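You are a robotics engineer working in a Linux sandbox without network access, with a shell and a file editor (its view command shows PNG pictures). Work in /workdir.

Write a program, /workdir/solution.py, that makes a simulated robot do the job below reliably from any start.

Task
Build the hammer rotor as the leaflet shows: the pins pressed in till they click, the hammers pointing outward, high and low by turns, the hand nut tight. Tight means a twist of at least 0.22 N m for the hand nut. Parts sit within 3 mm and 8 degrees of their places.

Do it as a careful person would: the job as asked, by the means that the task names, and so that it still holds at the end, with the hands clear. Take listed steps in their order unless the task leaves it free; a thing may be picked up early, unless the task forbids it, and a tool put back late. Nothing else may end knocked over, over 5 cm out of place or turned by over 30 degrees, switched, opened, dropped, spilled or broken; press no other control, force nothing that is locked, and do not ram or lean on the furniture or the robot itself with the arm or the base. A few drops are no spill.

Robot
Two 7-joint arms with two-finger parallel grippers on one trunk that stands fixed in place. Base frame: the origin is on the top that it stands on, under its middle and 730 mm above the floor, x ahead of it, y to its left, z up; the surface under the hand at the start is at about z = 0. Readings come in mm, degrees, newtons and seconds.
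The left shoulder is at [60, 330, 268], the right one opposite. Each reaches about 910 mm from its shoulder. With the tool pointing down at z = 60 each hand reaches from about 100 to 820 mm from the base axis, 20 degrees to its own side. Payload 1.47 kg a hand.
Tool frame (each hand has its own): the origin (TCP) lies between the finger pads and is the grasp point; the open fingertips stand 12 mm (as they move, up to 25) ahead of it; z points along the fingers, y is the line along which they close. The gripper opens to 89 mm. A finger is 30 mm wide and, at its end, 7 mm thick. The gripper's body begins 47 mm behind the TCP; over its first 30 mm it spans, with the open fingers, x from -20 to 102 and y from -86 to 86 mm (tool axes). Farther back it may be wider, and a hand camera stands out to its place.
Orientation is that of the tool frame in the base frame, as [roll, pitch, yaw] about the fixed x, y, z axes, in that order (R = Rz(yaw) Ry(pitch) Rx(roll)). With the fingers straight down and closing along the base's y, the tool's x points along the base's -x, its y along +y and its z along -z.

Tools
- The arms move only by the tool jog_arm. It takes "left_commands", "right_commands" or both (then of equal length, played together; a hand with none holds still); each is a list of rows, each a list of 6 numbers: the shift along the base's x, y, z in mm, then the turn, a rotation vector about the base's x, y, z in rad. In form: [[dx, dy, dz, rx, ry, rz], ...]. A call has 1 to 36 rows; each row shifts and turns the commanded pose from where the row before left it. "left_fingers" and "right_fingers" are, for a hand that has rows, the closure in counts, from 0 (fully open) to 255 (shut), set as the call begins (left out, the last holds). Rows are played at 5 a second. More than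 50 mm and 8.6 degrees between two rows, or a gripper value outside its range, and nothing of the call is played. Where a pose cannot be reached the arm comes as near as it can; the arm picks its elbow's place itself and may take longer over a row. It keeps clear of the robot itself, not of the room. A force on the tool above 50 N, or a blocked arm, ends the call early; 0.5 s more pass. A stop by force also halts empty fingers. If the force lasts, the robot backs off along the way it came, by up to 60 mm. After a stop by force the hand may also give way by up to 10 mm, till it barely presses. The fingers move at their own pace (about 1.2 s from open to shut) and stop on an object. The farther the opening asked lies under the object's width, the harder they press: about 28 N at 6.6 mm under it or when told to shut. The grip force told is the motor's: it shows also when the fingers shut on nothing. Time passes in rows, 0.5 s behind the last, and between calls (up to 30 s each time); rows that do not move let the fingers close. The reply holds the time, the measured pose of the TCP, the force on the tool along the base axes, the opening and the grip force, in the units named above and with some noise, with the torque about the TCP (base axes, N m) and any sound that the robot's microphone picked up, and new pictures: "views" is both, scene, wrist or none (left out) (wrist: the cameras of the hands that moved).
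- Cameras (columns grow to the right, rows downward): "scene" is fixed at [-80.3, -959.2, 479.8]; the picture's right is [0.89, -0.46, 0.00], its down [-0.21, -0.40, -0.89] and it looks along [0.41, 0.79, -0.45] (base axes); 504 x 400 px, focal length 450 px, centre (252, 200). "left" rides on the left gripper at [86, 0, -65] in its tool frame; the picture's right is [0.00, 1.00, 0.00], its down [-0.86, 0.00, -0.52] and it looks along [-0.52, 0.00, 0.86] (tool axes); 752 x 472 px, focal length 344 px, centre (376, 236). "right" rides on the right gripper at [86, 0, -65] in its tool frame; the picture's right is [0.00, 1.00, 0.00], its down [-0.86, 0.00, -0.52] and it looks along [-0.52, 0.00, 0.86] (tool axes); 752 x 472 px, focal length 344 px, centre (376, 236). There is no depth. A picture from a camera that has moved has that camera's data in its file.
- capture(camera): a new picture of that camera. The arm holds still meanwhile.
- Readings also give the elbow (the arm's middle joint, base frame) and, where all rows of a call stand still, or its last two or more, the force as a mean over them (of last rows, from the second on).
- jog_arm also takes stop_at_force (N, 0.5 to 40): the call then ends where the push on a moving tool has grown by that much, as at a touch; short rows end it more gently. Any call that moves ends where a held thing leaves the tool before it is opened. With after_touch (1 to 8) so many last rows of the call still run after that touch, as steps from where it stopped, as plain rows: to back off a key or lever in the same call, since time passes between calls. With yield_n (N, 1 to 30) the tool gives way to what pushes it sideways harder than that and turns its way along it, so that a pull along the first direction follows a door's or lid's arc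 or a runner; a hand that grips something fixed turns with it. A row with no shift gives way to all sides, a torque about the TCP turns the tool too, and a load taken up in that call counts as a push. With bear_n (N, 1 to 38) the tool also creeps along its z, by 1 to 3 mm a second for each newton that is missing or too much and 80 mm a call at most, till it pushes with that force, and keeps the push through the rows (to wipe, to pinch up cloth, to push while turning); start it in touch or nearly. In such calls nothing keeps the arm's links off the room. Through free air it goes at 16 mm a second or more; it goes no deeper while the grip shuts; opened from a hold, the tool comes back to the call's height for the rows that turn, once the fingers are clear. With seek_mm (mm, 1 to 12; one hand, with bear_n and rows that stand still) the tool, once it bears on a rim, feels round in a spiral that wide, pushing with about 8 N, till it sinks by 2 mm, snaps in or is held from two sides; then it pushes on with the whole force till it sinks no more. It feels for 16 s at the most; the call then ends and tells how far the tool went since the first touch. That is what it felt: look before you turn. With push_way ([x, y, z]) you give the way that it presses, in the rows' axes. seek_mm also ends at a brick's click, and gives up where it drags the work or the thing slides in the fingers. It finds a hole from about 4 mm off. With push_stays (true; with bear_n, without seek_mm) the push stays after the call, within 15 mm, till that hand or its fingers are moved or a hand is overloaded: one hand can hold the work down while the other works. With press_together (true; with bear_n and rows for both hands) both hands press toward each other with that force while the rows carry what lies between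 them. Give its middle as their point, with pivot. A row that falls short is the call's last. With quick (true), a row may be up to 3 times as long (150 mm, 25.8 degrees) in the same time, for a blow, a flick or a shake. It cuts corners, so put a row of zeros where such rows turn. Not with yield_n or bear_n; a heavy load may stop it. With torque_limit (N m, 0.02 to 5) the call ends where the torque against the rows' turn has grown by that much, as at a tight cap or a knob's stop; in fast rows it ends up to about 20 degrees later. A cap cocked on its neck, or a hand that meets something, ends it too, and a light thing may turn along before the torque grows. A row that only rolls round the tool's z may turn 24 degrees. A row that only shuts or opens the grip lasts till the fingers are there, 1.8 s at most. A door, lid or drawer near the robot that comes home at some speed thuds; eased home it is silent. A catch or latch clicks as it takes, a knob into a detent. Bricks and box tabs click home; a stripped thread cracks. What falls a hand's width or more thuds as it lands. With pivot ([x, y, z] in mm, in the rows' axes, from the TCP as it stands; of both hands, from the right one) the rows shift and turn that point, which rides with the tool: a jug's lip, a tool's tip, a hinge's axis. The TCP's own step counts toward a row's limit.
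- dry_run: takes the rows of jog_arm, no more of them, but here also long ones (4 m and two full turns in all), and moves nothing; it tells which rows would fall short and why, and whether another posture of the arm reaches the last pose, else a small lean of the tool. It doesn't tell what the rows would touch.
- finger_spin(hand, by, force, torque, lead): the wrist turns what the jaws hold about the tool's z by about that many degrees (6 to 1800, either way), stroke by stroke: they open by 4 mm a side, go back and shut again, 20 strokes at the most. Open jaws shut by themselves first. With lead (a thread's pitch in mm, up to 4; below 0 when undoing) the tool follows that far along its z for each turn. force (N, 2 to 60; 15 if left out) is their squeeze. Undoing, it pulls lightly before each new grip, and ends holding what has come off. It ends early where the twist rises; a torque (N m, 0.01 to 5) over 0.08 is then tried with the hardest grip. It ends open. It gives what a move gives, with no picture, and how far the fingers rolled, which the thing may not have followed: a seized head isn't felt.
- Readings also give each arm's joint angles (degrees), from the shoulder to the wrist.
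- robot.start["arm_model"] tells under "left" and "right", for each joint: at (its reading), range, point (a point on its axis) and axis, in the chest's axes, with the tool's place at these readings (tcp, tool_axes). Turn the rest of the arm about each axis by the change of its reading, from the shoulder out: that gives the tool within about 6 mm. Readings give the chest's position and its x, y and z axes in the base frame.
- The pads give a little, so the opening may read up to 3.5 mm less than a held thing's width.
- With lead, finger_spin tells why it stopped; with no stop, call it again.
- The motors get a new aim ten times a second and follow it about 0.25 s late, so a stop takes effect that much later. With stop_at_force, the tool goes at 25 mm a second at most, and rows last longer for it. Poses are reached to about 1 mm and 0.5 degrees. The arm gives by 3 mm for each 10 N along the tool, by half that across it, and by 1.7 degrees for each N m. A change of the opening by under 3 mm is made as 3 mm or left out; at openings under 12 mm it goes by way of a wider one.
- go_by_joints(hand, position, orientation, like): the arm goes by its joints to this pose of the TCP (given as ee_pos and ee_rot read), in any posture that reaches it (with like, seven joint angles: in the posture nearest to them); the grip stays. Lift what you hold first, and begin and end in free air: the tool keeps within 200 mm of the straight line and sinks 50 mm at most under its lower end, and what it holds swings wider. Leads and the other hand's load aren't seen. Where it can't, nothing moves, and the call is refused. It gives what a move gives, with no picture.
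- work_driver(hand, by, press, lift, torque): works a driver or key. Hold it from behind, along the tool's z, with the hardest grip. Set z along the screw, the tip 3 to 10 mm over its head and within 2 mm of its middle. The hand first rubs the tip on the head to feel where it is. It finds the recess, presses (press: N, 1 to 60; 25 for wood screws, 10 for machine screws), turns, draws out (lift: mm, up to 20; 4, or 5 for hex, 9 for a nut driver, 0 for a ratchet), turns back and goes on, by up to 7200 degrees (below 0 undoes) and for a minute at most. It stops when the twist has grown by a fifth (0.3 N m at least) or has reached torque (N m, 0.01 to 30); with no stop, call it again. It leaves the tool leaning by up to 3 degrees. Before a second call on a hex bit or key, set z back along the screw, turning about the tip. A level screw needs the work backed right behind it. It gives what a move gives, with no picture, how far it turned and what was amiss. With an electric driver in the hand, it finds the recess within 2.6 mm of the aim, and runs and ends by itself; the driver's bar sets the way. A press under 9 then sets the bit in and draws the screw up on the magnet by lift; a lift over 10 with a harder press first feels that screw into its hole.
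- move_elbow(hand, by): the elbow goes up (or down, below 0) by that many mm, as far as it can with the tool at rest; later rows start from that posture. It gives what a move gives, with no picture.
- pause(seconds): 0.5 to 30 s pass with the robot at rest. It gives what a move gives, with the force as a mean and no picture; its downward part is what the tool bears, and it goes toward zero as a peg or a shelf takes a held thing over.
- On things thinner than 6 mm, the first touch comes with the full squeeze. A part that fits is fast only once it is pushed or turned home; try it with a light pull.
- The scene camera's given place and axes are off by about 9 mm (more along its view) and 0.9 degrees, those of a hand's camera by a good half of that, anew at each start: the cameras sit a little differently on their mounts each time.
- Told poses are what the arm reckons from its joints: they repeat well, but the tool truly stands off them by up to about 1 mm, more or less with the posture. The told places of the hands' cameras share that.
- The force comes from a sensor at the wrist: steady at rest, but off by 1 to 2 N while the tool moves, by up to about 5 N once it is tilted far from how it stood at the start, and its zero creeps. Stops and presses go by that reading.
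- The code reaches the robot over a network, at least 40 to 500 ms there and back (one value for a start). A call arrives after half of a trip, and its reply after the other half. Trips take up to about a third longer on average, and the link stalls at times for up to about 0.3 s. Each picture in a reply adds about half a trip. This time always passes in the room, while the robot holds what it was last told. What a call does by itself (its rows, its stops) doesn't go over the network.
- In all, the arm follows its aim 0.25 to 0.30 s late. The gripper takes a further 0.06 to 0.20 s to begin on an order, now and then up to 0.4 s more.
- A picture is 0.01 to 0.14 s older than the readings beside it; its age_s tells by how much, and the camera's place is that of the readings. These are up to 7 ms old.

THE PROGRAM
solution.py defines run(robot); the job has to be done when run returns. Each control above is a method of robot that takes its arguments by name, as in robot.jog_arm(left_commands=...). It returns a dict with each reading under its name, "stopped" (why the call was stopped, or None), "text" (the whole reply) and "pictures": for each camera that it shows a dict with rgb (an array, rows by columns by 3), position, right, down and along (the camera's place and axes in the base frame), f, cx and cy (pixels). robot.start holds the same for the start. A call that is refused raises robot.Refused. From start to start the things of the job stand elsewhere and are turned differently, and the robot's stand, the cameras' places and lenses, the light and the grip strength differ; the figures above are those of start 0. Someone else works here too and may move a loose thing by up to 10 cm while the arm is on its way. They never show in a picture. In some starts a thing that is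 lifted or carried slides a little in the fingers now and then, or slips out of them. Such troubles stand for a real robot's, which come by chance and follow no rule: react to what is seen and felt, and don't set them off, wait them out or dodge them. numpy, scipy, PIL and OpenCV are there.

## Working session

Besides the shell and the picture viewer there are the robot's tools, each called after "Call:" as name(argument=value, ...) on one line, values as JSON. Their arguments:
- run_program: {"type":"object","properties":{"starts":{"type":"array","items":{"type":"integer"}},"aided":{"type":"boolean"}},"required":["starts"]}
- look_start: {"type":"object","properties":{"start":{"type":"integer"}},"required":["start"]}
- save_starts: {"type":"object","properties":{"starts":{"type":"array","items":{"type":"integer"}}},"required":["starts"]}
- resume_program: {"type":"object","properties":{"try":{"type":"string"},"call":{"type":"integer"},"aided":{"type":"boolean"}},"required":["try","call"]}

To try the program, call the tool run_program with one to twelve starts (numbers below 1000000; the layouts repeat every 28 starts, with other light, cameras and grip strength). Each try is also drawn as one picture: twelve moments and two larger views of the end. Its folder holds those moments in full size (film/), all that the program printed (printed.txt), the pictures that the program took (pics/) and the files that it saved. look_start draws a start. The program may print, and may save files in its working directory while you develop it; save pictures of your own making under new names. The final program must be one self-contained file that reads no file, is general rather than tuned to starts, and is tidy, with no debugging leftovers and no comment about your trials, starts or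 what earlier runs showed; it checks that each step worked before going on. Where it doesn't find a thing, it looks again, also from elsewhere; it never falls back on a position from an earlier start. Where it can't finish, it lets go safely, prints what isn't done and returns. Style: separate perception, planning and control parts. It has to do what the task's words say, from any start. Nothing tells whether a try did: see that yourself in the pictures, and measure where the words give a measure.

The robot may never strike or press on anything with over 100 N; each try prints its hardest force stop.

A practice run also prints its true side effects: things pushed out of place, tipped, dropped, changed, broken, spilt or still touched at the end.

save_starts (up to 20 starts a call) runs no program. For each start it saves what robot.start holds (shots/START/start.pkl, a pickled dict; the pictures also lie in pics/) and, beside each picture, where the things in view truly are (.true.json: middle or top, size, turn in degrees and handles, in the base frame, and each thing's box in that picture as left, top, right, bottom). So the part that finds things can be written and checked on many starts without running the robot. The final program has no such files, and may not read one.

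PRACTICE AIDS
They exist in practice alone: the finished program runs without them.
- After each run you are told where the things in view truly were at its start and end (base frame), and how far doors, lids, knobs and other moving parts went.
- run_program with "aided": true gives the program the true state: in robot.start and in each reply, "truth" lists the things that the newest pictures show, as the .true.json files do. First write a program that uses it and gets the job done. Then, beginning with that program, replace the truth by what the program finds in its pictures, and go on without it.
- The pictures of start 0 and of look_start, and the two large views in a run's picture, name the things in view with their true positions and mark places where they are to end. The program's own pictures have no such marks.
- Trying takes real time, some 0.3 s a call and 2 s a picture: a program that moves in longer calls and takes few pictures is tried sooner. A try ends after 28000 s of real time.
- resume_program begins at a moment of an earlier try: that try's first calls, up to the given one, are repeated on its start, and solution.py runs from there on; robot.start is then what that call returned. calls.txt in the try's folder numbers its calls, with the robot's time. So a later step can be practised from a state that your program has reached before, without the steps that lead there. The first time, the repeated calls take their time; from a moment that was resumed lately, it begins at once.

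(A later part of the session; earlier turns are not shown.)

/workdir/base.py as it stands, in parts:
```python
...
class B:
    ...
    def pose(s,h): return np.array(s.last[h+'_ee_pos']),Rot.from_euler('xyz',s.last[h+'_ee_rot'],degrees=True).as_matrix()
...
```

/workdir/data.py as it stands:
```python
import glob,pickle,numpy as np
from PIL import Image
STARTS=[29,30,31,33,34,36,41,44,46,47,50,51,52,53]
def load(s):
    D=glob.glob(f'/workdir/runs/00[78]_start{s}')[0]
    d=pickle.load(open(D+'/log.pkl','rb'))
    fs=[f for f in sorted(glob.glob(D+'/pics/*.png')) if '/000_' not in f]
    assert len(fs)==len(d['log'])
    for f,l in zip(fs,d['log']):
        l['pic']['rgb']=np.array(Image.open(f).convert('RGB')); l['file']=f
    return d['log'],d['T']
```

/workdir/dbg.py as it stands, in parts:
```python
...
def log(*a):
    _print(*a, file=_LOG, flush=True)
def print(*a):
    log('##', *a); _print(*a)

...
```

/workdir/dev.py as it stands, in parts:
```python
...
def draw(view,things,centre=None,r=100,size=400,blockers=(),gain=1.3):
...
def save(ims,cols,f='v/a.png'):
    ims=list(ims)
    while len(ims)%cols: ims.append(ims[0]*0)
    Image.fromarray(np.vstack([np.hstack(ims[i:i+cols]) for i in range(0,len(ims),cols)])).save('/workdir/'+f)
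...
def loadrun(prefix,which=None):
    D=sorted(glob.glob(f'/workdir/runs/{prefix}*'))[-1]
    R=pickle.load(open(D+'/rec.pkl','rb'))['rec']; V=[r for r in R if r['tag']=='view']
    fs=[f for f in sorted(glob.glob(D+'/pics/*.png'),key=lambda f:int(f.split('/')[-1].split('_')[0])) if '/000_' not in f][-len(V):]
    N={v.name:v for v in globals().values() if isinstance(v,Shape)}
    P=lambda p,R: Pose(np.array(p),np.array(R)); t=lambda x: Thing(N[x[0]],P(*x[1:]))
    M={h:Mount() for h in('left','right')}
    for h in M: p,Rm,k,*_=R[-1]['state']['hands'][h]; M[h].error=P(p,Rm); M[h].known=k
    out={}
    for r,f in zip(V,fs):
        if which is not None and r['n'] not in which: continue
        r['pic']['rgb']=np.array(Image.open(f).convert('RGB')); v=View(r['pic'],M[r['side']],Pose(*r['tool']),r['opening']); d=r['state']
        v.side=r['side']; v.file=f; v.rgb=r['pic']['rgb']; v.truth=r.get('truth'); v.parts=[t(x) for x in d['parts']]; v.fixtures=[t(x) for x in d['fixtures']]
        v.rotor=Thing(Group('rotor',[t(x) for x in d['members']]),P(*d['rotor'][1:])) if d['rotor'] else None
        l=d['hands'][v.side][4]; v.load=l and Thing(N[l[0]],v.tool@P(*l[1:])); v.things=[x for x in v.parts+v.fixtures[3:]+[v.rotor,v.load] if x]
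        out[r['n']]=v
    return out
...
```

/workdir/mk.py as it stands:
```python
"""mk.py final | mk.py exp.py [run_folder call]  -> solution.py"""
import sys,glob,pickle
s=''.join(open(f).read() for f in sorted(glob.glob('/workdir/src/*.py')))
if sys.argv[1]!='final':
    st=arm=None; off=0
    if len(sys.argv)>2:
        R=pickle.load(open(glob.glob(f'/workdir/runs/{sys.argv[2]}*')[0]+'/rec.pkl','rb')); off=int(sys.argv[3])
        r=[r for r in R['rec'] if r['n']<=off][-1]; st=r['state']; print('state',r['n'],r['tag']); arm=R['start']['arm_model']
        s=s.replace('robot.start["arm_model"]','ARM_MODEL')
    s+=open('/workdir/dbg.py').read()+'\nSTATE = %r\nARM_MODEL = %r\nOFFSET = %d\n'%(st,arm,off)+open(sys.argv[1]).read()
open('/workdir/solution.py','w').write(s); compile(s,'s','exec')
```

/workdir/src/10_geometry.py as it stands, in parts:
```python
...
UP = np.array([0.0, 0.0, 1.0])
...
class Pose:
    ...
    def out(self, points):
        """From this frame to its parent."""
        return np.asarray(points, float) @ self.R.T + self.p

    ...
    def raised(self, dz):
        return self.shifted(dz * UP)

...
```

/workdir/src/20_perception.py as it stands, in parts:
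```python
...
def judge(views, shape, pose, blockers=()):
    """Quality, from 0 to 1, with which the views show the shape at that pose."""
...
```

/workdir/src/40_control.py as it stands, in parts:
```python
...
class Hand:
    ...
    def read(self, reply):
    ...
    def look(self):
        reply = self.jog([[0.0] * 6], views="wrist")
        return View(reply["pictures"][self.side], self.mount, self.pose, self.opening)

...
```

```bash
cd /workdir && ./lg 026_start288 | awk '/done pin 2/{p=1} p' | grep -v -E "f255\}|views: wrist|fixtures" | head -48 | cut -c1-250;  ./lg 026_start287 | grep -m1 -B4 -A2 "hardest at 50" | cut -c1-300
```

```text
== mark 123 done pin 2 wall449
125 t280 {left 14 f181} [450.4 179.1 144.9] [-179.8 -0.1 -15.0] F [-0.4 -0.3 -0.2] T [0.06 -0.06 -0.01] w 25.5 0.1 ez563  | 
  # plan pin 3 left [450. 178.  43.] T0 direct lean0 [ 0.    0.   32.04] cost0.0
  # track pin [-0.9 -0.2  0. ] [ 0.  0. -0.] q0.92 n80 
127 t285 {left 18 stop_at_force: 6} [448.7 178.9 74.7] [-179.8 -0.1 -15.0] F [-0.2 -0.2 0.0] T [0.03 -0.03 -0.02] w 25.5 0.0 ez555  | 
129 t289 {left 4} [448.0 179.0 104.6] [-179.8 -0.1 -15.0] F [-0.1 -0.3 -0.6] T [0.04 -0.02 0.0] w 9.5 27.6 ez560  | 
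== mark 129 holding pin 3 wall471
131 t294 {left 19} [337.3 -145.1 188.2] [-179.8 0.2 -132.9] F [-0.2 -0.4 -0.6] T [0.07 -0.03 -0.01] w 9.5 28.1 ez531  | 
  # load [0. 0. 0.] [0. 0. 0.] q0.62 n100 
  # track rotor [ 0.2 -0.4  0. ] [0.  0.  0.4] q0.69 n344 
133 t299 {left 20 stop_at_force: 6} [336.8 -145.1 128.7] [179.7 0.2 -132.8] F [-0.1 -0.1 0.0] T [0.02 0.0 0.0] w 0.0 22.5 ez519 STOP | stopped in row 12 (left hand): the held thing left the tool; the commanded pose is now the measured one
  # lowered False [-1.   0.4 52.2] entry 8.0
134 t301 {left 1 f198} [336.7 -145.0 128.4] [179.7 0.2 -132.8] F [0.0 -0.3 0.1] T [0.04 0.01 -0.01] w 20.1 0.0 ez518  | 
135 t302 {left 3} [337.1 -145.2 164.4] [179.8 0.2 -132.8] F [-0.1 -0.2 0.0] T [0.03 0.0 -0.01] w 20.1 0.0 ez526  | 
  # track rotor [-0.1  0.2  0. ] [ 0.   0.  -0.4] q0.72 n325 
  # seated pin 180 [-0.2  0.1  0.3] [-0.7 -2.  -0. ] q0.16 n82
  # track rotor [0.3 0.  0. ] [0.  0.  1.1] q0.63 n1366 
  # find_rotor [0.3 0.  0. ] [0.  0.  1.1] q0.63 n1366
  # seated pin 180 [-0.6 -0.3 -1.5] [-1.7 -2.   0. ] q0.09 n231
## pin 3: it is not to be seen on its seat
== mark 145 recover wall522
  # track rotor [-0.2 -0.1  0. ] [0.  0.  0.1] q0.64 n1369 
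  # find_rotor [-0.2 -0.1  0. ] [0.  0.  0.1] q0.64 n1369
167 t373 move_elbow {hand: left by: 242.68465740317293} [274.0 589.5 347.1] [179.9 -22.1 0.2] F [-0.1 -0.2 0.0] T [0.03 0.0 0.0] w 0.0 22.8 ez519  | 
190 t407 {left 14} [249.1 601.0 369.5] [-179.7 0.0 54.9] F [-0.1 -1.0 -0.4] T [0.13 -0.02 0.0] w 0.0 23.0 ez535  | 
  # track rotor [0.1 0.1 0. ] [0.  0.  0.1] q0.63 n1369 
  # find_rotor [0.1 0.1 0. ] [0.  0.  0.1] q0.63 n1369
  # parts hamme 284,-434,19 q0.72; hamme 280,-378,19 q0.70; hamme 289,-489,19 q0.66; hamme 293,-545,19 q0.65; hand  483,-496,16 q0.80; long  500,234,23 q0.82; long  400,146,23 q0.78; long  513,194,23 q0.78; long  518,297,10 T90 q0.67; pin 450,234,43 
218 t467 move_elbow {hand: right by: 188.18374847108612} [204.6 -708.0 367.2] [-180.0 -5.0 19.8] F [0.2 -0.6 -0.2] T [0.1 0.02 -0.01] w 0.0 22.6 ez551  | 
231 t489 {right 1} [417.2 -88.2 370.6] [-180.0 -10.1 -79.8] F [0.1 -0.8 -0.4] T [0.12 0.02 0.01] w 0.0 22.5 ez563  | 
232 t492 go_by_joints {hand: right} [249.2 -600.2 369.9] [-180.0 -0.1 -55.0] F [0.4 -0.8 -0.4] T [0.13 0.05 0.0] w 0.0 22.4 ez551  | 
236 t500 move_elbow {hand: right by: 80.52024694545594} [251.3 -156.0 367.4] [-179.9 -4.9 -10.1] F [0.1 -0.7 -0.4] T [0.1 0.02 0.01] w 0.0 22.7 ez501  | 
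241 t509 {right 17} [248.9 -600.3 369.7] [179.7 -0.1 -55.3] F [-0.1 -0.6 -0.3] T [0.1 -0.01 0.01] w 0.0 23.4 ez516  | 
257 t534 {left 1} [416.9 87.9 370.0] [-179.8 -10.0 80.0] F [-0.4 -0.4 0.6] T [0.03 -0.07 -0.02] w 0.0 22.9 ez564  | 
258 t537 go_by_joints {hand: left} [249.2 600.8 370.0] [-180.0 0.2 54.8] F [0.1 -0.4 0.5] T [0.05 0.02 -0.01] w 0.0 23.0 ez551  | 
262 t545 move_elbow {hand: left by: 81.54977782435265} [251.1 156.1 368.0] [179.9 -5.1 10.0] F [0.2 -0.5 0.5] T [0.08 0.04 0.0] w 0.0 22.7 ez500  | 
  # track rotor [-0. -0.  0.] [0. 0. 0.] q0.63 n1369 
  # find_rotor [-0. -0.  0.] [0. 0. 0.] q0.63 n1369
  # parts hamme 284,-434,19 q0.73; hamme 280,-378,19 q0.69; hamme 289,-489,19 q0.68; hamme 293,-545,19 q0.68; hand  483,-496,16 q0.85; long  500,234,23 q0.83; long  400,146,23 q0.79; long  513,194,23 q0.78; long  518,297,10 T90 q0.67; pin 450,234,43 
267 t572 {left 12 f181} [450.0 235.4 144.9] [179.8 0.0 -11.5] F [0.0 -0.3 0.5] T [0.04 0.01 0.01] w 25.8 0.0 ez564  | 
  # plan pin 3 left [450. 234.  43.] T0 direct lean0 [ 0.    0.   32.04] cost0.0
  # track pin [-0.6 -0.3  0. ] [-0. -0. -0.] q0.85 n80 
269 t578 {left 18 stop_at_force: 6} [450.7 235.2 74.3] [179.9 0.0 -11.5] F [0.1 -0.3 0.7] T [0.04 0.02 0.0] w 25.8 0.2 ez558  | 
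271 t582 {left 4} [450.2 235.3 105.2] [179.8 0.0 -11.5] F [0.2 0.0 -0.1] T [0.0 0.04 0.0] w 9.5 28.1 ez562  | 
== mark 271 holding pin 3 wall923
273 t587 {left 19} [338.1 -147.9 188.9] [-179.9 0.0 -127.0] F [0.2 0.0 0.1] T [-0.01 0.03 -0.01] w 9.5 27.7 ez526  | 
  # load [0. 0. 0.] [0. 0. 0.] q0.48 n102 
  # track rotor [0.3 0.  0. ] [ 0.   0.  -0.3] q0.68 n378 
185 t334 {right 1 views: wrist} [263.8 -82.3 148.5] [-180.0 -0.2 134.8] F [0.7 0.1 0.1] T [-0.01 0.11 -0.01] w 18.7 28.4 ez555  | 
  # load [0. 0. 0.] [0. 0. 0.] q0.68 n66 
  # track rotor [ 0.8 -0.2  0. ] [ 0.   0.  -0.4] q0.71 n386 
186 t337 {right 9 stop_at_force: 6} [264.8 -82.6 107.2] [179.9 0.3 134.8] F [0.5 -0.3 -0.1] T [0.05 0.08 -0.01] w 18.7 27.7 ez561  | 
187 t343 {right 29 stop_at_force: 7} [265.0 -82.9 43.3] [-180.0 0.3 134.8] F [0.3 0.5 0.0] T [0.03 0.08 -0.01] w 18.7 28.1 ez563 STOP | stops so far: 1 the hardest at 50 N stopped in row 29 (right hand): the force on the tool passed its limit at 50 N (the readings are from after the stop); the comma
  # lowered True [-0.2 -0.9 -1.2] entry 58.0
188 t344 {right 1 f170} [264.9 -82.9 43.3] [-180.0 0.3 134.8] F [0.5 0.0 0.1] T [0.01 0.09 -0.01] w 29.2 0.0 ez563  | stops so far: 1 the hardest at 50 N
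```

```bash
cd /workdir && ./lg 026_start282 | awk '/done pin 1/{p=1} /done pin 2/{exit} p' | grep -v -E "f255\}|views: wrist|fixtures" | cut -c1-200 | sed -n '1,12p;22,50p'; echo; ./lg 026_start291 | awk '/done pin 1/{p=1} /done pin 2/{exit} p' | grep -E "#|stop_at_force: (6|7|10)" | grep -v "track rotor" | cut -c1-150 | head -50
```

```text
== mark 104 done pin 1 wall359
106 t201 {right 18} [249.2 -599.2 369.4] [180.0 0.2 -55.1] F [-0.6 -0.2 0.2] T [0.03 -0.08 0.02] w 19.6 0.1 ez545  | 
107 t202 move_elbow {hand: left by: 84.810332318581} [248.1 600.2 370.0] [-179.8 0.2 55.1] F [0.1 -0.2 0.0] T [0.04 0.02 0.0] w 0.0 22.7 ez537  | 
109 t206 {left 14 f181} [449.5 172.0 144.6] [-179.8 -0.1 -25.3] F [-0.1 -0.2 -0.1] T [0.03 -0.01 0.0] w 26.0 0.3 ez563  | 
  # plan pin 2 left [449. 172.  43.] T0 direct lean0 [ 0.    0.   32.04] cost0.0
  # track pin [ 0.2 -0.1  0. ] [ 0. -0. -0.] q0.86 n80 
111 t212 {left 18 stop_at_force: 6} [449.1 172.1 74.3] [-179.8 -0.1 -25.2] F [-0.1 0.0 0.0] T [0.0 -0.01 0.0] w 26.0 0.1 ez554  | 
113 t214 {left 4} [449.7 172.2 105.2] [-179.8 -0.1 -25.2] F [-0.4 -0.5 -0.6] T [0.14 0.01 -0.01] w 9.7 27.9 ez559  | 
== mark 113 holding pin 2 wall386
115 t220 {left 22} [365.1 -119.1 188.6] [179.9 0.2 -165.8] F [-0.4 -0.6 -0.6] T [0.09 -0.06 0.0] w 9.7 28.5 ez535  | 
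  # load [0. 0. 0.] [0. 0. 0.] q0.44 n100 
  # track rotor [-0.3  0.5  0. ] [0.  0.  0.2] q0.67 n346 
125 t244 {left 2} [364.4 -119.5 190.5] [179.9 0.2 -165.8] F [-0.6 -0.1 -0.7] T [0.01 -0.09 0.0] w 9.7 27.9 ez535  | 
  # load [0. 0. 0.] [0. 0. 0.] q0.47 n102 
  # track rotor [0.3 0.1 0. ] [ 0.   0.  -0.1] q0.67 n345 
127 t250 {left 21 stop_at_force: 6} [365.2 -118.8 94.5] [180.0 0.1 -165.8] F [-0.4 -1.1 -1.5] T [0.07 -0.04 0.0] w 9.7 27.8 ez515 STOP | stopped in row 21 (left hand): asked force
  # lowered False [ 0.4  0.6 18.1] entry 8.0
128 t255 {left 19 stop_at_force: 12} [364.9 -119.1 190.9] [179.9 -0.1 -165.8] F [-0.3 -0.4 -0.7] T [0.06 -0.05 0.0] w 9.7 28.4 ez534  | 
## pin 2: it does not go onto its seat
== mark 128 recover wall464
130 t258 {left 10} [449.2 117.5 103.9] [180.0 0.0 -135.2] F [0.2 -0.2 -0.7] T [0.04 -0.08 0.01] w 9.7 27.9 ez554  | 
131 t259 {left 2 stop_at_force: 6} [449.6 116.9 95.8] [179.9 0.0 -134.7] F [-0.3 -0.1 -0.4] T [0.02 -0.04 0.0] w 9.7 28.4 ez553  | 
132 t260 {left 12 stop_at_force: 7} [450.1 117.1 92.2] [-180.0 0.0 -134.7] F [0.3 -0.4 0.0] T [0.1 -0.05 0.0] w 9.7 27.5 ez552 STOP | stopped in row 5 (left hand): asked force
133 t262 {left 10 stop_at_force: 10} [450.3 116.4 92.3] [179.9 0.0 -134.7] F [-0.6 0.0 0.0] T [0.05 -0.06 0.0] w 9.7 27.8 ez551 STOP | stopped in row 4 (left hand): asked force
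134 t279 {left 2 bear_n: 8 seek_mm: 4 push_way: [0 0 -1]} [451.8 116.7 87.9] [-179.7 0.1 -135.1] F [-0.3 0.3 7.3] T [0.11 -0.02 0.0] w 9.7 27.6 ez551  | the left tool went since the first touch: [0.7 
135 t281 {left 9 stop_at_force: 9} [453.1 116.6 83.5] [-179.7 0.0 -135.2] F [-0.6 -0.3 -0.7] T [0.08 -0.02 0.0] w 9.7 27.9 ez550 STOP | stopped in row 6 (left hand): asked force
  # lowered False [ 3.4 -0.5  9.1] entry 15.8
136 t282 {left 1 f198} [453.1 116.6 83.5] [-179.7 0.0 -135.2] F [-0.4 -0.4 -0.5] T [0.05 -0.06 0.0] w 19.6 0.1 ez550  | 
137 t284 {left 3} [452.6 116.8 123.9] [-179.7 0.0 -135.1] F [-0.1 -0.1 -0.3] T [0.02 0.0 0.0] w 19.6 0.0 ez556  | 
== mark 137 set down wall533
  # track rotor [ 0.1 -0.3  0. ] [ 0.   0.  -0.5] q0.65 n1045 
  # seated pin 90 [0.2 0.6 1.4] [-1.9  0.9 -0. ] q0.12 n252
  # track rotor [-0.1  0.2  0. ] [0. 0. 0.] q0.65 n1184 
  # find_rotor [-0.1  0.2  0. ] [0. 0. 0.] q0.65 n1184
159 t325 move_elbow {hand: left by: 214.74217423633024} [274.1 590.1 348.3] [-179.9 -22.2 -0.1] F [0.0 0.1 -0.6] T [0.0 -0.03 0.0] w 0.0 22.8 ez518  | 
182 t353 {left 14} [248.9 601.1 370.1] [179.9 0.0 54.9] F [0.1 -0.8 -0.3] T [0.13 0.0 0.01] w 0.0 22.8 ez534  | 
  # track rotor [ 0.  -0.2  0. ] [ 0.   0.  -0.1] q0.63 n1173 
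  # find_rotor [ 0.1 -0.2  0. ] [0. 0. 0.] q0.65 n1045
  # parts hamme 282,-444,19 q0.72; hamme 274,-332,19 q0.64; hamme 285,-500,19 q0.62; hamme 278,-387,19 q0.59; hand  517,-476,16 q0.80; long  388,283,23 q0.80; long  489,217,23 q0.78; long  542,289,10 
208 t394 {right 10 f181} [451.9 115.3 144.9] [-179.9 -0.1 49.3] F [-0.8 -0.2 0.2] T [0.04 -0.13 0.01] w 26.0 0.0 ez494  | 
  # plan pin 2 right [451. 115.  43.] T0 direct lean0 [ 0.    0.   32.04] cost0.0

  # plan pin 2 right [459. 108.  43.] T0 direct lean0 [ 0.    0.   32.04] cost0.0
  # track pin [0.2 0.3 0. ] [-0.  0.  0.] q0.94 n80 
252 t491 {right 18 stop_at_force: 6} [459.0 109.0 74.4] [179.8 0.4 55.1] F [-0.2 -0.2 0.0] T [0.03 -0.02 0.0] w 25.6 0.0 ez463  | 
  # load [0. 0. 0.] [0. 0. 0.] q0.45 n93 
258 t506 {right 20 stop_at_force: 6} [358.5 -147.6 99.0] [-179.8 -0.3 152.2] F [-1.2 -0.1 -5.4] T [-0.02 0.02 -0.01] w 9.6 27.6 ez561 STOP | stopped i
  # lowered False [-0.8 -0.3 22.3] entry 8.0
  # load [0. 0. 0.] [0. 0. 0.] q0.40 n96 
263 t518 {right 20 stop_at_force: 6} [358.9 -147.9 99.6] [-179.8 -0.3 152.2] F [-1.3 -0.1 -3.9] T [0.02 0.01 0.0] w 9.6 28.3 ez562 STOP | stopped in r
  # lowered False [-0.7 -0.6 22.9] entry 8.0
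  # load [0. 0. 0.] [0. 0. 0.] q0.42 n89 
268 t531 {right 21 stop_at_force: 6} [359.2 -147.3 100.4] [-179.8 0.2 152.7] F [-0.7 -0.2 -3.7] T [0.02 0.0 -0.01] w 9.6 27.3 ez562 STOP | stopped in 
  # lowered False [-0.3 -0.  23.7] entry 8.0
## pin 2: it does not go onto its seat
272 t541 {right 2 stop_at_force: 6} [463.0 53.1 98.7] [-179.8 -0.1 165.1] F [-0.4 -0.2 0.6] T [-0.02 -0.06 -0.01] w 9.6 28.1 ez495 STOP | stopped in r
  # lowered False [ 0.9  0.6 24. ] entry 15.8
  # seated pin 90 [-0.  -0.1 -0.9] [ 0.1  1.  -0. ] q0.09 n246
  # find_rotor [-0.1  0.1  0. ] [ 0.  0. -0.] q0.66 n1125
  # find_rotor [-0.  -0.1  0. ] [ 0.   0.  -0.1] q0.69 n1167
  # parts hamme 281,-550,19 q0.70; hamme 257,-384,19 q0.69; hamme 273,-495,19 q0.69; hamme 265,-440,19 q0.68; hand  497,-518,16 q0.84; long  483,208,2
  # fixtures [(board [373.0 130.0 0.0] 4) (sockets [373.0 130.0 0.0] 4) (board [358.0 -454.0 0.0] 8) (rails [358.0 -454.0 0.0] 8) (pedestal [358.0 -45
  # plan pin 2 left [464.  52.  43.] T0 direct lean0 [ 0.    0.   32.04] cost0.0
  # track pin [-1.3 -0.1  0. ] [ 0.  0. -0.] q0.94 n80 
349 t683 {left 18 stop_at_force: 6} [462.1 53.0 75.3] [-179.9 0.1 -30.0] F [-0.3 -0.2 0.7] T [0.03 -0.04 0.0] w 26.0 0.1 ez529  | 
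  # load [0. 0. 0.] [0. 0. 0.] q0.41 n101 
355 t698 {left 20 stop_at_force: 6} [359.3 -147.1 100.5] [180.0 0.1 -172.5] F [-0.5 -0.4 -0.2] T [0.08 -0.03 -0.01] w 10.0 28.4 ez474 STOP | stopped i
  # lowered False [-0.5  0.7 22.9] entry 8.0
  # load [0. 0. 0.] [0. 0. 0.] q0.44 n100 
360 t711 {left 20 stop_at_force: 6} [359.7 -148.3 95.0] [179.8 -0.1 -172.4] F [0.0 -1.4 -0.6] T [0.02 -0.07 -0.02] w 10.0 28.0 ez471 STOP | stopped in
  # lowered False [-0.1 -0.3 17.4] entry 8.0
  # load [0. 0. 0.] [0. 0. 0.] q0.44 n99 
365 t725 {left 20 stop_at_force: 6} [359.9 -148.5 95.2] [179.9 -0.1 -172.4] F [0.0 -0.8 -0.4] T [0.01 -0.05 0.0] w 10.0 28.3 ez474 STOP | stopped in r
  # lowered False [ 0.1 -0.9 17.6] entry 8.0
## pin 2: it does not go onto its seat
369 t734 {left 2 stop_at_force: 6} [463.1 52.7 96.5] [179.9 0.1 -149.9] F [-0.4 0.0 -0.1] T [0.01 -0.07 0.0] w 10.0 27.5 ez526  | 
370 t736 {left 12 stop_at_force: 7} [464.0 52.4 92.6] [-180.0 0.2 -149.9] F [0.2 -0.9 0.9] T [0.03 -0.12 0.01] w 10.0 27.9 ez523 STOP | stopped in row
371 t738 {left 10 stop_at_force: 10} [463.6 52.6 92.5] [179.9 0.2 -149.9] F [0.6 -0.3 1.2] T [0.06 -0.05 -0.01] w 10.0 27.9 ez523 STOP | stopped in ro
  # lowered False [ 0.4  0.1 13.3] entry 15.8
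  # seated pin 90 [-0.2  0.2 -1.4] [0.6 0.3 0. ] q0.09 n246
  # find_rotor [-0.   0.2  0. ] [ 0.  0. -0.] q0.68 n1182
  # find_rotor [ 0.  -0.2  0. ] [0.  0.  0.1] q0.71 n1042
  # parts hamme 281,-550,19 q0.73; hamme 257,-384,19 q0.68; hamme 265,-439,19 q0.66; hamme 273,-494,19 q0.65; hand  497,-518,16 q0.84; long  483,208,2
  # fixtures [(board [372.0 129.0 0.0] 4) (sockets [372.0 129.0 0.0] 4) (board [358.0 -455.0 0.0] 8) (rails [358.0 -455.0 0.0] 8) (pedestal [358.0 -45
  # plan pin 2 right [463.  52.  43.] T0 direct lean0 [ 0.    0.   32.04] cost0.0
  # track pin [0.2 0.5 0. ] [ 0. -0. -0.] q0.93 n80 
449 t899 {right 18 stop_at_force: 6} [462.5 51.4 74.7] [179.9 0.1 51.0] F [0.4 0.3 0.5] T [-0.06 0.06 -0.02] w 26.0 0.1 ez491  | 
  # load [0. 0. 0.] [0. 0. 0.] q0.59 n101 
455 t914 {right 20 stop_at_force: 6} [360.0 -149.2 89.1] [-179.9 0.1 152.3] F [0.2 0.4 0.1] T [-0.08 0.05 -0.02] w 10.0 28.2 ez563  | 
456 t916 {right 8 stop_at_force: 7} [359.9 -148.5 75.3] [180.0 0.2 152.3] F [2.0 1.5 -5.6] T [-0.02 -0.1 -0.02] w 10.0 27.8 ez564 STOP | stopped in ro
  # lowered True [-1.  -0.  -1.2] entry 8.0
  # seated pin 90 [-0.2  0.2  0.4] [-0.1 -1.5 -0. ] q0.80 n82
```

View /workdir/runs/026_start288/film.png

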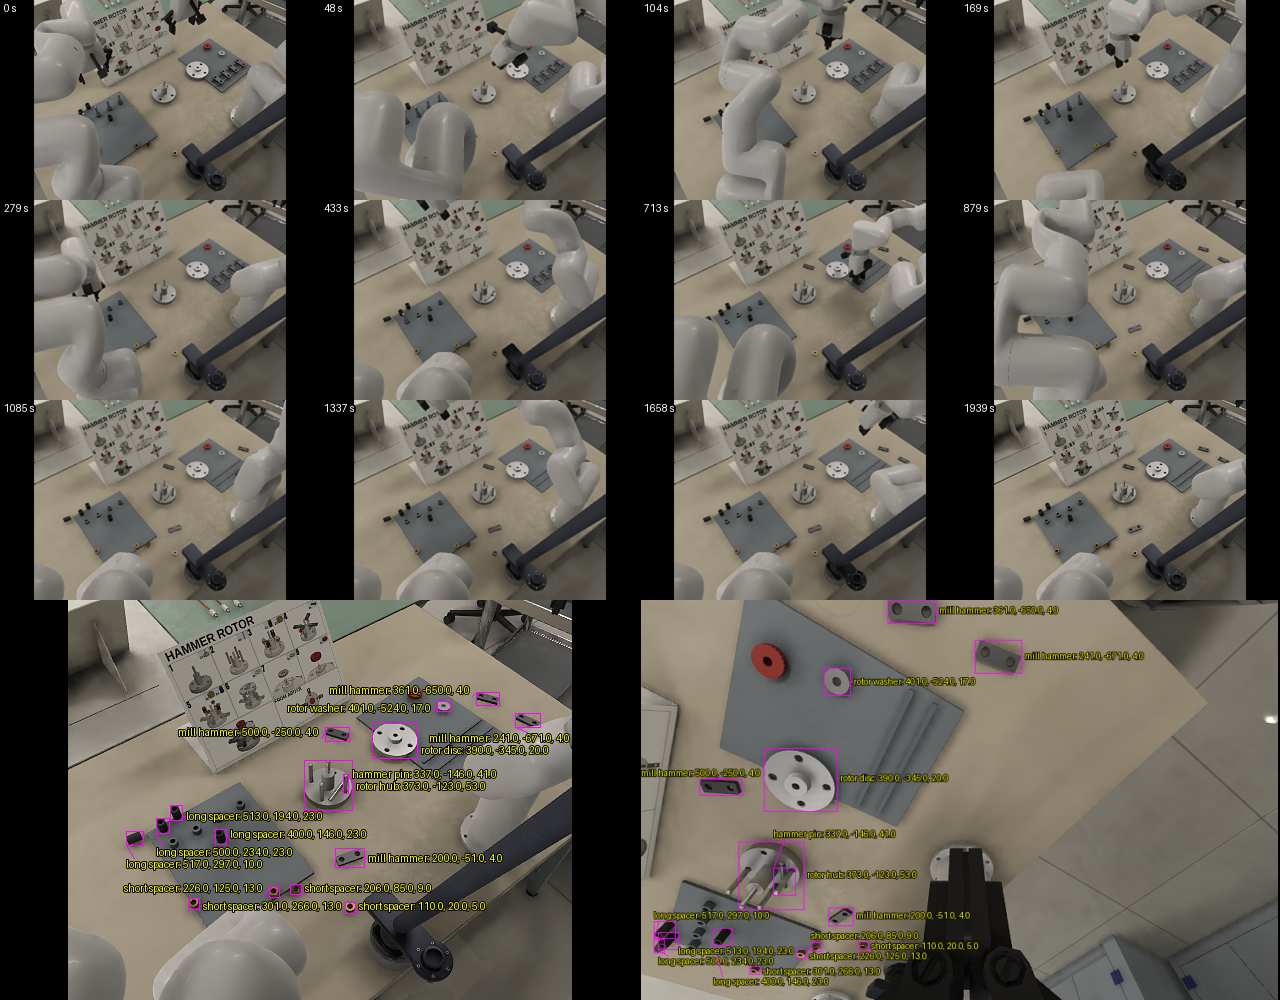

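```bash
cd /workdir && cat > pinlift.py <<'EOF'
import re,sys,glob,numpy as np
rows=[]
for pre in sys.argv[1:]:
  for d in sorted(glob.glob(f'runs/{pre}*')):
    L=open(d+'/log.txt').read().split('\n'); out=[]
    for i,l in enumerate(L):
        if re.search(r'# plan pin .*43\.\] T0 direct',l):
            seg=L[i+1:i+16]
            c=[k for k,x in enumerate(seg) if "fingers': 255" in x]
            if not c: continue
            F=eval(re.search(r' F (\[.*?\])',seg[c[0]]).group(1)); T=eval(re.search(r' T (\[.*?\])',seg[c[0]]).group(1))
            q=[re.search(r'q(0\.\d+)',x).group(1) for x in seg if '# load' in x][:1]
            lo=[re.search(r'(\S+) *\] entry',x).group(1) for x in seg if '# lowered' in x][:1]
            out.append('%.1fN q%s %s'%(np.hypot(*F[:2]),''.join(q)[1:],''.join(lo)))
    print(d[5:],' | '.join(out))
EOF
python3 pinlift.py 024 026; ./lg 026_start291 | awk '$1>=252 && $1<=259' | cut -c1-330
```

```text
024_start142 0.3N q.56 -0.6 | 0.6N q  | 0.2N q.55 -0.6 | 0.1N q.56 -0.
024_start150 0.6N q.55 -0.1 | 0.6N q.50 0.3 | 0.3N q.53 -0.5 | 0.2N q.51 0.3
024_start152 0.7N q.54 0.5 | 0.3N q.54 0.5 | 0.2N q  | 0.6N q.54 0.3
024_start153 0.5N q.48 0.6 | 0.3N q.54 0.2 | 0.6N q.46 0.2 | 0.4N q.57 0.8
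024_start154 0.2N q.55 0.3 | 0.2N q.56 -0.5 | 0.6N q.56 0.7 | 1.0N q.56 0.9
024_start155 0.1N q.50 -0.4 | 0.1N q.56 -2.3 | 0.5N q.58 1.2 | 0.3N q.50 1.
024_start156 0.1N q.57 -0.1 | 0.2N q.53 -3.1 | 0.4N q.61 -0.6 | 0.3N q.56 -0.
024_start157 0.3N q.57 0.4 | 0.5N q.62 0.6 | 0.4N q.54 -0.1 | 0.1N q.55 1.1
024_start158 0.2N q.54 -0.2 | 0.1N q.58 -1.8 | 0.2N q.59 0.5 | 0.3N q.52 0.8
024_start159 1.0N q.48 -0.8 | 1.3N q.56 0.1 | 0.9N q.60 0.5 | 0.7N q.53 0.5
024_start160 1.3N q.61 -0.1 | 0.3N q.66 -1.9 | 0.1N q.54 -0.1 | 0.2N q.53 0.1
024_start165 0.5N q.52 -0.2 | 0.5N q.62 -0.8 | 0.4N q.53 1.5 | 0.3N q.57 1.5
026_start280 0.4N q.57 -0.6 | 0.1N q.65 -0.9 | 2.0N q.48 0.3 | 1.3N q.57 -0.3
026_start281 0.9N q.50 0.9 | 0.2N q.51 0.9 | 0.2N q.51 1. | 0.2N q.50 -0.2
026_start282 0.4N q.56 1.6 | 0.5N q.44 17.2 | 0.4N q.65 -0.7 | 0.3N q.57 0.1 | 0.7N q.51 -0.3
026_start283 0.1N q.52 -1.4 | 0.3N q.62 -0.9 | 0.2N q.57 -1.7 | 0.4N q.51 1.
026_start284 0.4N q.51 -1.2 | 0.4N q.53 0.4 | 0.2N q  | 0.2N q.55 0.7
026_start285 0.9N q.55 0.2 | 0.7N q.55 -3.9 | 0.2N q.57 0.5 | 0.4N q.53 0.7
026_start286 0.3N q.56 -0.9 | 0.2N q.56 0.8 | 0.3N q.58 0.3 | 0.2N q.47 -1.2
026_start287 0.3N q.55 0.4 | 0.4N q.59 0.5 | 0.2N q.59 -0.4 | 1.7N q.54 -0.1
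026_start288 0.3N q.59 -3.1 | 0.4N q.61 -0. | 0.4N q.62 52.2 | 0.8N q.48 0.1
026_start289 0.1N q.48 -0.3 | 0.7N q.43 8.7 | 0.3N q.54 -0.1 | 0.4N q 
026_start290 0.4N q.47 0.1 | 0.0N q  | 0.7N q.55 0.7 | 0.4N q.57 0.8 | 0.2N q.56 -0.1
026_start291 0.3N q  | 0.3N q.58 1. | 0.4N q.45 22.3 | 0.4N q.41 22.9 | 0.3N q.59 -1.2 | 0.5N q.60 -0.5 | 0.5N q.57 -0.
252 t491 {right 18 stop_at_force: 6} [459.0 109.0 74.4] [179.8 0.4 55.1] F [-0.2 -0.2 0.0] T [0.03 -0.02 0.0] w 25.6 0.0 ez463  | 
253 t493 {right 1 f255} [459.4 108.8 74.7] [179.7 0.3 55.1] F [-0.3 -0.2 0.1] T [0.03 -0.03 -0.01] w 10.0 27.8 ez463  | 
254 t495 {right 4} [459.6 108.7 105.7] [179.7 0.3 55.1] F [-0.3 0.0 -0.6] T [0.0 -0.04 -0.02] w 9.6 27.4 ez474  | 
256 t499 {right 16} [359.3 -146.9 189.4] [-180.0 -0.1 152.3] F [-0.1 0.0 -0.3] T [-0.01 0.0 -0.01] w 9.6 28.0 ez550  | 
257 t500 {right 1 views: wrist} [359.5 -146.7 189.5] [-180.0 -0.1 152.2] F [-0.2 0.1 -0.5] T [-0.02 -0.02 -0.02] w 9.6 27.9 ez550  | 
258 t506 {right 20 stop_at_force: 6} [358.5 -147.6 99.0] [-179.8 -0.3 152.2] F [-1.2 -0.1 -5.4] T [-0.02 0.02 -0.01] w 9.6 27.6 ez561 STOP | stopped in row 20 (right hand): asked force
259 t510 {right 19 stop_at_force: 12} [359.5 -146.6 193.6] [180.0 -0.1 152.2] F [-0.1 -0.2 -0.4] T [0.01 -0.01 -0.02] w 9.6 28.0 ez550  | 
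```

```bash
cd /workdir && cat > look.py <<'EOF'
def main(job):
    for h in job.hands:
        if h.load: h.look()
EOF
for s in 281 290; do ./lg 026_start$s | grep -m1 -B14 "cannot bring" | head -11 | cut -c1-170; echo; done; ./lg 026_start289 | grep -B5 -A6 "8.7\] entry" | cut -c1-200;  ./lg 026_start284 | grep -m1 -B36 "pecked" | grep -v "left [12]}" | cut -c1-170 | head -22; python3 mk.py look.py 026_start282 115
```

```text
== mark 186 holding lower spacer 4 wall736
188 t404 {right 20} [378.5 -149.8 149.6] [-180.0 0.0 -49.3] F [-0.2 -0.3 -0.3] T [0.04 -0.03 -0.01] w 20.0 27.4 ez565  | 
189 t406 {right 1 views: wrist} [378.4 -149.5 149.5] [-180.0 0.0 -49.2] F [-0.3 -0.3 -0.4] T [0.03 -0.04 0.0] w 20.0 28.1 ez565  | 
  # load [0. 0. 0.] [0. 0. 0.] q0.59 n66 
  # track rotor [-0.1 -0.1  0. ] [0.  0.  0.3] q0.46 n396 
190 t408 {right 9 stop_at_force: 6} [378.5 -149.4 108.0] [-180.0 0.0 -49.2] F [-0.1 -0.4 -0.4] T [0.06 -0.02 -0.01] w 20.0 28.3 ez566  | 
191 t410 {right 29 stop_at_force: 7} [378.7 -149.4 103.3] [-179.8 0.0 -49.2] F [-0.3 -0.2 -0.2] T [0.03 -0.04 -0.01] w 20.0 28.2 ez564 STOP | stopped in row 5 (right hand
192 t412 {right 27 stop_at_force: 10} [379.1 -148.9 96.1] [-179.7 0.0 -49.2] F [-0.2 0.0 0.3] T [0.06 -0.03 -0.01] w 20.0 27.6 ez565 STOP | stopped in row 7 (right hand):
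  # lowered False [ 0.1  0.9 50.6] entry 58.0
193 t415 {right 11 stop_at_force: 12} [378.1 -149.6 150.2] [-179.7 0.0 -49.2] F [-0.2 -0.3 -0.6] T [0.03 -0.03 0.0] w 20.0 28.3 ez564  | 
195 t417 {right 3} [379.1 -150.0 149.3] [180.0 -0.2 -59.4] F [-0.2 -0.4 -0.3] T [0.05 -0.02 -0.01] w 20.0 28.0 ez565  | 

== mark 329 holding lower spacer 4 wall995
331 t565 {right 20} [394.6 -160.4 149.6] [180.0 0.0 -51.6] F [0.3 0.3 0.1] T [-0.04 0.06 0.0] w 19.5 28.3 ez564  | 
332 t566 {right 1 views: wrist} [394.6 -160.2 149.7] [-179.9 0.0 -51.5] F [-0.1 0.4 0.0] T [-0.06 0.01 0.0] w 19.5 28.5 ez564  | 
  # load [0. 0. 0.] [0. 0. 0.] q0.59 n66 
  # track rotor [-0.1  0.1  0. ] [ 0.   0.  -0.2] q0.53 n411 
333 t568 {right 9 stop_at_force: 6} [394.6 -160.2 108.5] [180.0 0.0 -51.5] F [0.1 0.4 0.1] T [-0.05 0.02 0.01] w 19.5 28.5 ez565  | 
334 t570 {right 29 stop_at_force: 7} [394.5 -159.6 103.3] [-179.7 -0.1 -51.7] F [0.2 0.3 -0.2] T [-0.04 0.03 -0.01] w 19.1 27.9 ez564 STOP | stopped in row 5 (right hand)
335 t572 {right 27 stop_at_force: 10} [395.2 -160.3 99.3] [-179.7 -0.3 -51.7] F [0.1 0.5 -0.2] T [-0.06 0.03 0.0] w 18.8 28.2 ez564 STOP | stopped in row 6 (right hand): 
  # lowered False [ 0.6  0.9 53.8] entry 58.0
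336 t574 {right 11 stop_at_force: 12} [394.5 -160.6 149.7] [179.8 0.0 -51.7] F [0.0 0.6 -0.2] T [-0.09 0.0 0.0] w 18.8 28.1 ez564  | 
338 t576 {right 2} [394.4 -160.5 149.4] [179.8 0.0 -51.7] F [0.1 0.7 -0.2] T [-0.1 0.03 0.0] w 18.8 27.6 ez565  | 

  # track rotor [0.1 0.3 0. ] [0.  0.  0.1] q0.62 n347 
117 t224 {left 20 stop_at_force: 6} [312.5 -111.5 91.6] [-179.8 0.1 177.0] F [0.2 -1.0 0.3] T [0.0 -0.05 0.0] w 10.1 27.9 ez530 STOP | stopped in row 20 (left hand): asked force
118 t226 {left 10 stop_at_force: 7} [312.6 -111.7 91.3] [-179.8 0.1 177.0] F [0.5 -0.3 0.2] T [-0.03 0.0 0.01] w 10.1 28.2 ez529 STOP | stopped in row 4 (left hand): asked force
119 t228 {left 10 stop_at_force: 10} [312.4 -111.6 87.1] [-179.7 0.2 177.0] F [1.1 -1.2 -0.1] T [0.04 -0.07 0.02] w 10.1 27.8 ez529 STOP | heard: snap stopped in row 6 (left hand): asked force
120 t245 {left 2 bear_n: 8 seek_mm: 4 push_way: [0 0 -1]} [312.1 -112.1 84.4] [-179.7 0.3 177.6] F [0.2 -1.8 6.8] T [-0.1 -0.09 -0.04] w 9.4 27.9 ez527  | the left tool went since the first touch: [-0
  # lowered False [-0.5 -0.5  8.7] entry 8.0
121 t250 {left 21 stop_at_force: 12} [311.3 -108.7 182.6] [179.7 0.2 176.6] F [-0.1 0.0 -0.5] T [0.0 -0.01 -0.01] w 9.4 27.9 ez547  | heard: pop
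123 t252 {left 3} [312.5 -112.0 188.1] [-179.9 -0.1 176.6] F [-0.2 -0.1 -0.5] T [0.0 -0.02 0.0] w 9.4 28.4 ez546  | 
124 t252 {left 1 views: wrist} [312.4 -111.9 188.0] [-179.9 -0.1 176.6] F [-0.3 -0.1 -0.6] T [0.0 -0.04 -0.01] w 9.4 28.2 ez546  | 
  # load [0. 0. 0.] [0. 0. 0.] q0.42 n101 
  # track rotor [-1.3  2.4  0. ] [ 0.   0.  -3.3] q0.64 n349 
126 t254 {left 2} [312.5 -106.9 188.7] [-179.9 -0.2 -176.4] F [-0.2 -0.2 -0.6] T [0.01 -0.03 -0.01] w 9.4 27.7 ez549  | 
224 t401 {left 6 f181} [247.6 -26.7 84.1] [-179.9 -40.0 58.3] F [-0.4 0.4 -0.3] T [-0.01 -0.04 -0.06] w 25.5 0.0 ez521  | 
  # plan pin 4 left [284.  34.   5.] T90 direct lean40 [ 3.41 -0.   36.34] cost16.8
225 t402 {left 1 views: wrist} [247.5 -26.1 84.2] [-179.9 -39.9 58.3] F [-0.4 0.2 -0.1] T [0.0 -0.03 -0.05] w 25.5 0.0 ez521  | 
  # track pin [3.3 5.2 0. ] [-0. -0. -2.] q0.59 n105 
227 t404 {left 6 f181} [247.8 -19.8 84.0] [179.4 -40.1 56.6] F [-0.5 0.6 0.3] T [-0.08 -0.02 -0.08] w 25.5 0.0 ez526  | 
  # plan pin 4 left [288.  39.   5.] T90 direct lean40 [ 3.41 -0.   36.34] cost16.8
228 t405 {left 1 views: wrist} [247.7 -19.8 84.4] [179.4 -40.0 56.6] F [-0.5 0.4 0.1] T [-0.04 -0.03 -0.07] w 25.5 0.1 ez527  | 
  # track pin [-1.3 -2.7  0. ] [-0.  0.  1.] q0.52 n105 
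229 t410 {left 18 stop_at_force: 6} [271.9 14.3 30.3] [180.0 -39.7 57.2] F [-0.5 0.1 0.0] T [-0.01 -0.04 -0.06] w 25.5 0.0 ez516  | 
230 t411 {left 1 f255} [271.8 14.3 30.3] [180.0 -39.7 57.2] F [-0.7 0.3 0.2] T [-0.03 -0.04 -0.08] w 9.6 27.9 ez516  | 
231 t412 {left 4} [271.9 14.5 60.5] [180.0 -39.7 57.2] F [-0.4 0.4 -0.7] T [-0.01 -0.03 -0.06] w 9.6 28.1 ez528  | 
== mark 231 holding pin 4 wall707
233 t419 {left 29} [420.9 -143.8 184.3] [-179.9 49.9 -142.6] F [-0.3 0.2 -0.4] T [-0.01 -0.01 -0.04] w 9.6 28.3 ez470  | 
234 t420 {left 1 views: wrist} [420.7 -143.7 184.4] [-179.8 49.9 -142.5] F [-0.5 0.2 -0.4] T [-0.02 -0.02 -0.06] w 9.6 27.6 ez471  | 
  # load [2.9 0.3 0.8] [-0.3  5.6  0.4] q0.62 n88 
  # track rotor [0.8 0.1 0. ] [0.  0.  0.1] q0.67 n390 
235 t425 {left 20 stop_at_force: 6} [420.6 -143.9 84.5] [-179.3 55.9 -141.8] F [-0.2 0.3 -0.5] T [-0.02 0.0 -0.05] w 9.6 27.7 ez423  | 
236 t427 {left 8 stop_at_force: 5} [420.4 -144.6 80.4] [-179.2 55.8 -141.8] F [-0.6 0.1 0.3] T [0.01 -0.05 -0.07] w 9.6 27.9 ez421 STOP | stopped in row 5 (left hand): as
239 t430 {left 10 stop_at_force: 5} [423.1 -143.1 80.6] [-178.9 55.7 -141.6] F [-0.2 0.3 0.7] T [-0.02 -0.05 -0.09] w 9.6 27.8 ez422 STOP | stopped in row 5 (left hand): 
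242 t433 {left 10 stop_at_force: 5} [421.6 -141.7 80.1] [-178.9 55.7 -141.6] F [-0.5 0.1 0.2] T [-0.01 -0.02 -0.06] w 9.6 28.1 ez424 STOP | stopped in row 5 (left hand): 
245 t436 {left 10 stop_at_force: 5} [419.7 -143.3 80.4] [-179.0 55.7 -141.6] F [-0.6 0.3 0.1] T [0.01 -0.05 -0.09] w 9.6 27.8 ez422 STOP | stopped in row 5 (left hand): a
248 t440 {left 9 stop_at_force: 5} [418.7 -145.5 79.9] [-179.0 55.7 -141.6] F [-0.4 0.0 0.5] T [0.01 -0.01 -0.04] w 9.9 27.5 ez421 STOP | stopped in row 5 (left hand): as
state 113 holding pin 2
```

Call:
resume_program(try="026_start282", call=115, aided=true)

```text
start 282: the program ran to its end; ended at 221 s after 1 calls; force stops 0; side effects: rotor pin2 is still touched; picture: runs/027_start282/film.png
truly, at the start (base frame, mm): rotor hub middle [406.0, -124.0, 53.0], turned 84.0 degrees; mill hammer middle [274.0, -333.0, 19.0], turned 4.0 degrees; long spacer middle [388.0, 284.0, 23.0], turned -176.0 degrees; long spacer middle [543.0, 289.0, 10.0], turned 90.0 degrees; mill hammer middle [278.0, -388.0, 19.0], turned 1.0 degrees; short spacer middle [237.0, 280.0, 13.0], turned -170.0 degrees; short spacer middle [217.0, 153.0, 13.0], turned -117.0 degrees; mill hammer middle [282.0, -444.0, 19.0], turned 2.0 degrees; long spacer middle [365.0, 338.0, 10.0], turned 12.0 degrees; long spacer middle [489.0, 218.0, 23.0], turned -27.0 degrees; mill hammer middle [286.0, -500.0, 19.0], turned 6.0 degrees; short spacer middle [296.0, 301.0, 13.0], turned -160.0 degrees; rotor disc middle [394.0, -293.0, 20.0], turned 135.0 degrees; rotor washer middle [394.0, -479.0, 17.0], turned -86.0 degrees; hammer pin middle [450.0, 284.0, 43.0], turned -90.0 degrees; hammer pin middle [450.0, 228.0, 43.0], turned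 -90.0 degrees
truly, at the end (base frame, mm): rotor hub middle [406.0, -124.0, 53.0], turned 84.0 degrees; mill hammer middle [274.0, -333.0, 19.0], turned 4.0 degrees; long spacer middle [388.0, 284.0, 23.0], turned -176.0 degrees; long spacer middle [543.0, 289.0, 10.0], turned 90.0 degrees; mill hammer middle [278.0, -388.0, 19.0], turned 1.0 degrees; short spacer middle [237.0, 280.0, 13.0], turned -170.0 degrees; short spacer middle [217.0, 153.0, 13.0], turned -117.0 degrees; mill hammer middle [282.0, -444.0, 19.0], turned 2.0 degrees; long spacer middle [365.0, 338.0, 10.0], turned 12.0 degrees; long spacer middle [489.0, 218.0, 23.0], turned -27.0 degrees; mill hammer middle [286.0, -500.0, 19.0], turned 6.0 degrees; short spacer middle [296.0, 301.0, 13.0], turned -160.0 degrees; rotor disc middle [394.0, -293.0, 20.0], turned 135.0 degrees; rotor washer middle [394.0, -479.0, 17.0], turned -86.0 degrees; hammer pin middle [450.0, 284.0, 43.0], turned -90.0 degrees; hammer pin middle [450.0, 228.0, 43.0], turned -90.0 degrees
```

```bash
cd /workdir && mkdir -p keep && cat > keep.sh <<'EOF'
#!/bin/bash
# keep.sh prefix : copy pictures of runs to keep/ (runs/*/pics vanish on restart)
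for d in /workdir/runs/$1*; do n=$(basename $d); mkdir -p /workdir/keep/$n; cp -rn $d/pics/*.png /workdir/keep/$n/; done
EOF
chmod +x keep.sh; ./keep.sh 027; python3 - <<'EOF'
s=open('/workdir/dev.py').read()
s=s.replace("sorted(glob.glob(D+'/pics/*.png'),","sorted(glob.glob(D+'/pics/*.png') or glob.glob(D.replace('/runs/','/keep/')+'/*.png'),")
open('/workdir/dev.py','w').write(s)
EOF
cat > entry.py <<'EOF'
import re,sys,glob,collections
C=collections.defaultdict(collections.Counter)
for pre in sys.argv[1:]:
  for d in sorted(glob.glob(f'runs/{pre}*')):
    L=open(d+'/log.txt').read().split('\n'); lab=''
    for i,l in enumerate(L):
        if m:=re.search(r'holding ([a-z ]+?)( \d)? cpu',l): lab=m.group(1); k=int(m.group(2) or 0); lab=('short' if (k%2==0)==('lower' in lab) else 'long') if 'spacer' in lab else lab
        if 'recover' in l: lab='setdown'
        if '# lowered' in l:
            j=i-1; seg=[]
            while '# track' not in L[j] and '==' not in L[j]: seg.append(L[j]); j-=1
            s=' '.join(seg); key=('10' if "force': 10" in s else '')+('seek' if 'seek' in s else '')+('peck' if 'peck' in s else '')+('' if 'True' in l else ' FAIL')
            C[lab][key or 'ok']+=1
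for k,v in C.items(): print(k,dict(v))
EOF
python3 entry.py 024 025; echo; python3 entry.py 026; cat > t38.py <<'EOF'
from dev import *
v=list(loadrun(sys.argv[1]).values())[0]; l=v.load
print([(t['centre'],t.get('tilt')) for t in v.truth if t['name'].endswith(l.shape.name)], l.pose.p)
save([draw(v,[],l.pose.p-15*UP,70,500),draw(v,[l],l.pose.p-15*UP,70,500)],2)
for dz in range(6,-28,-2):
    f=judge([v],l.shape,l.pose.raised(dz)); print(dz,'%.2f %d'%(f.quality,f.points),end='; ')
EOF
python3 t38.py 027
```

```text
pin {'ok': 62, '10': 27, '10seek': 7}
short {'ok': 76, '10': 8, '10 FAIL': 2, '10seek': 3}
long {'ok': 83, '10': 6, ' FAIL': 23, '10 FAIL': 1}
hammer {'ok': 92}
rotor disc {'10': 1, 'ok': 17}
washer {'ok': 15, '10seek': 2, '10 FAIL': 2, '10': 1}
hand nut {'ok': 18}
setdown {'ok': 1}

pin {'ok': 26, '10': 13, '10seek': 7, ' FAIL': 10, 'peck FAIL': 3, '10seek FAIL': 1, 'peck': 1}
short {'ok': 37, '10': 7, '10 FAIL': 2}
long {'ok': 40, '10': 4}
hammer {'ok': 44}
rotor disc {'ok': 10, '10': 1}
washer {'10 FAIL': 28, '10': 2}
hand nut {'ok': 2}
setdown {'10seek FAIL': 2, 'peck FAIL': 1, ' FAIL': 1}
[([450.0, 284.0, 43.0], 0), ([450.0, 228.0, 43.0], 0)] [ 364.65 -119.13  157.1 ]
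6 0.28 101; 4 0.28 102; 2 0.29 102; 0 0.29 102; -2 0.37 102; -4 0.34 102; -6 0.36 103; -8 0.35 103; -10 0.38 104; -12 0.36 104; -14 0.38 104; -16 0.40 104; -18 0.49 104; -20 0.40 104; -22 0.36 104; -24 0.34 104; -26 0.32 104; 
```

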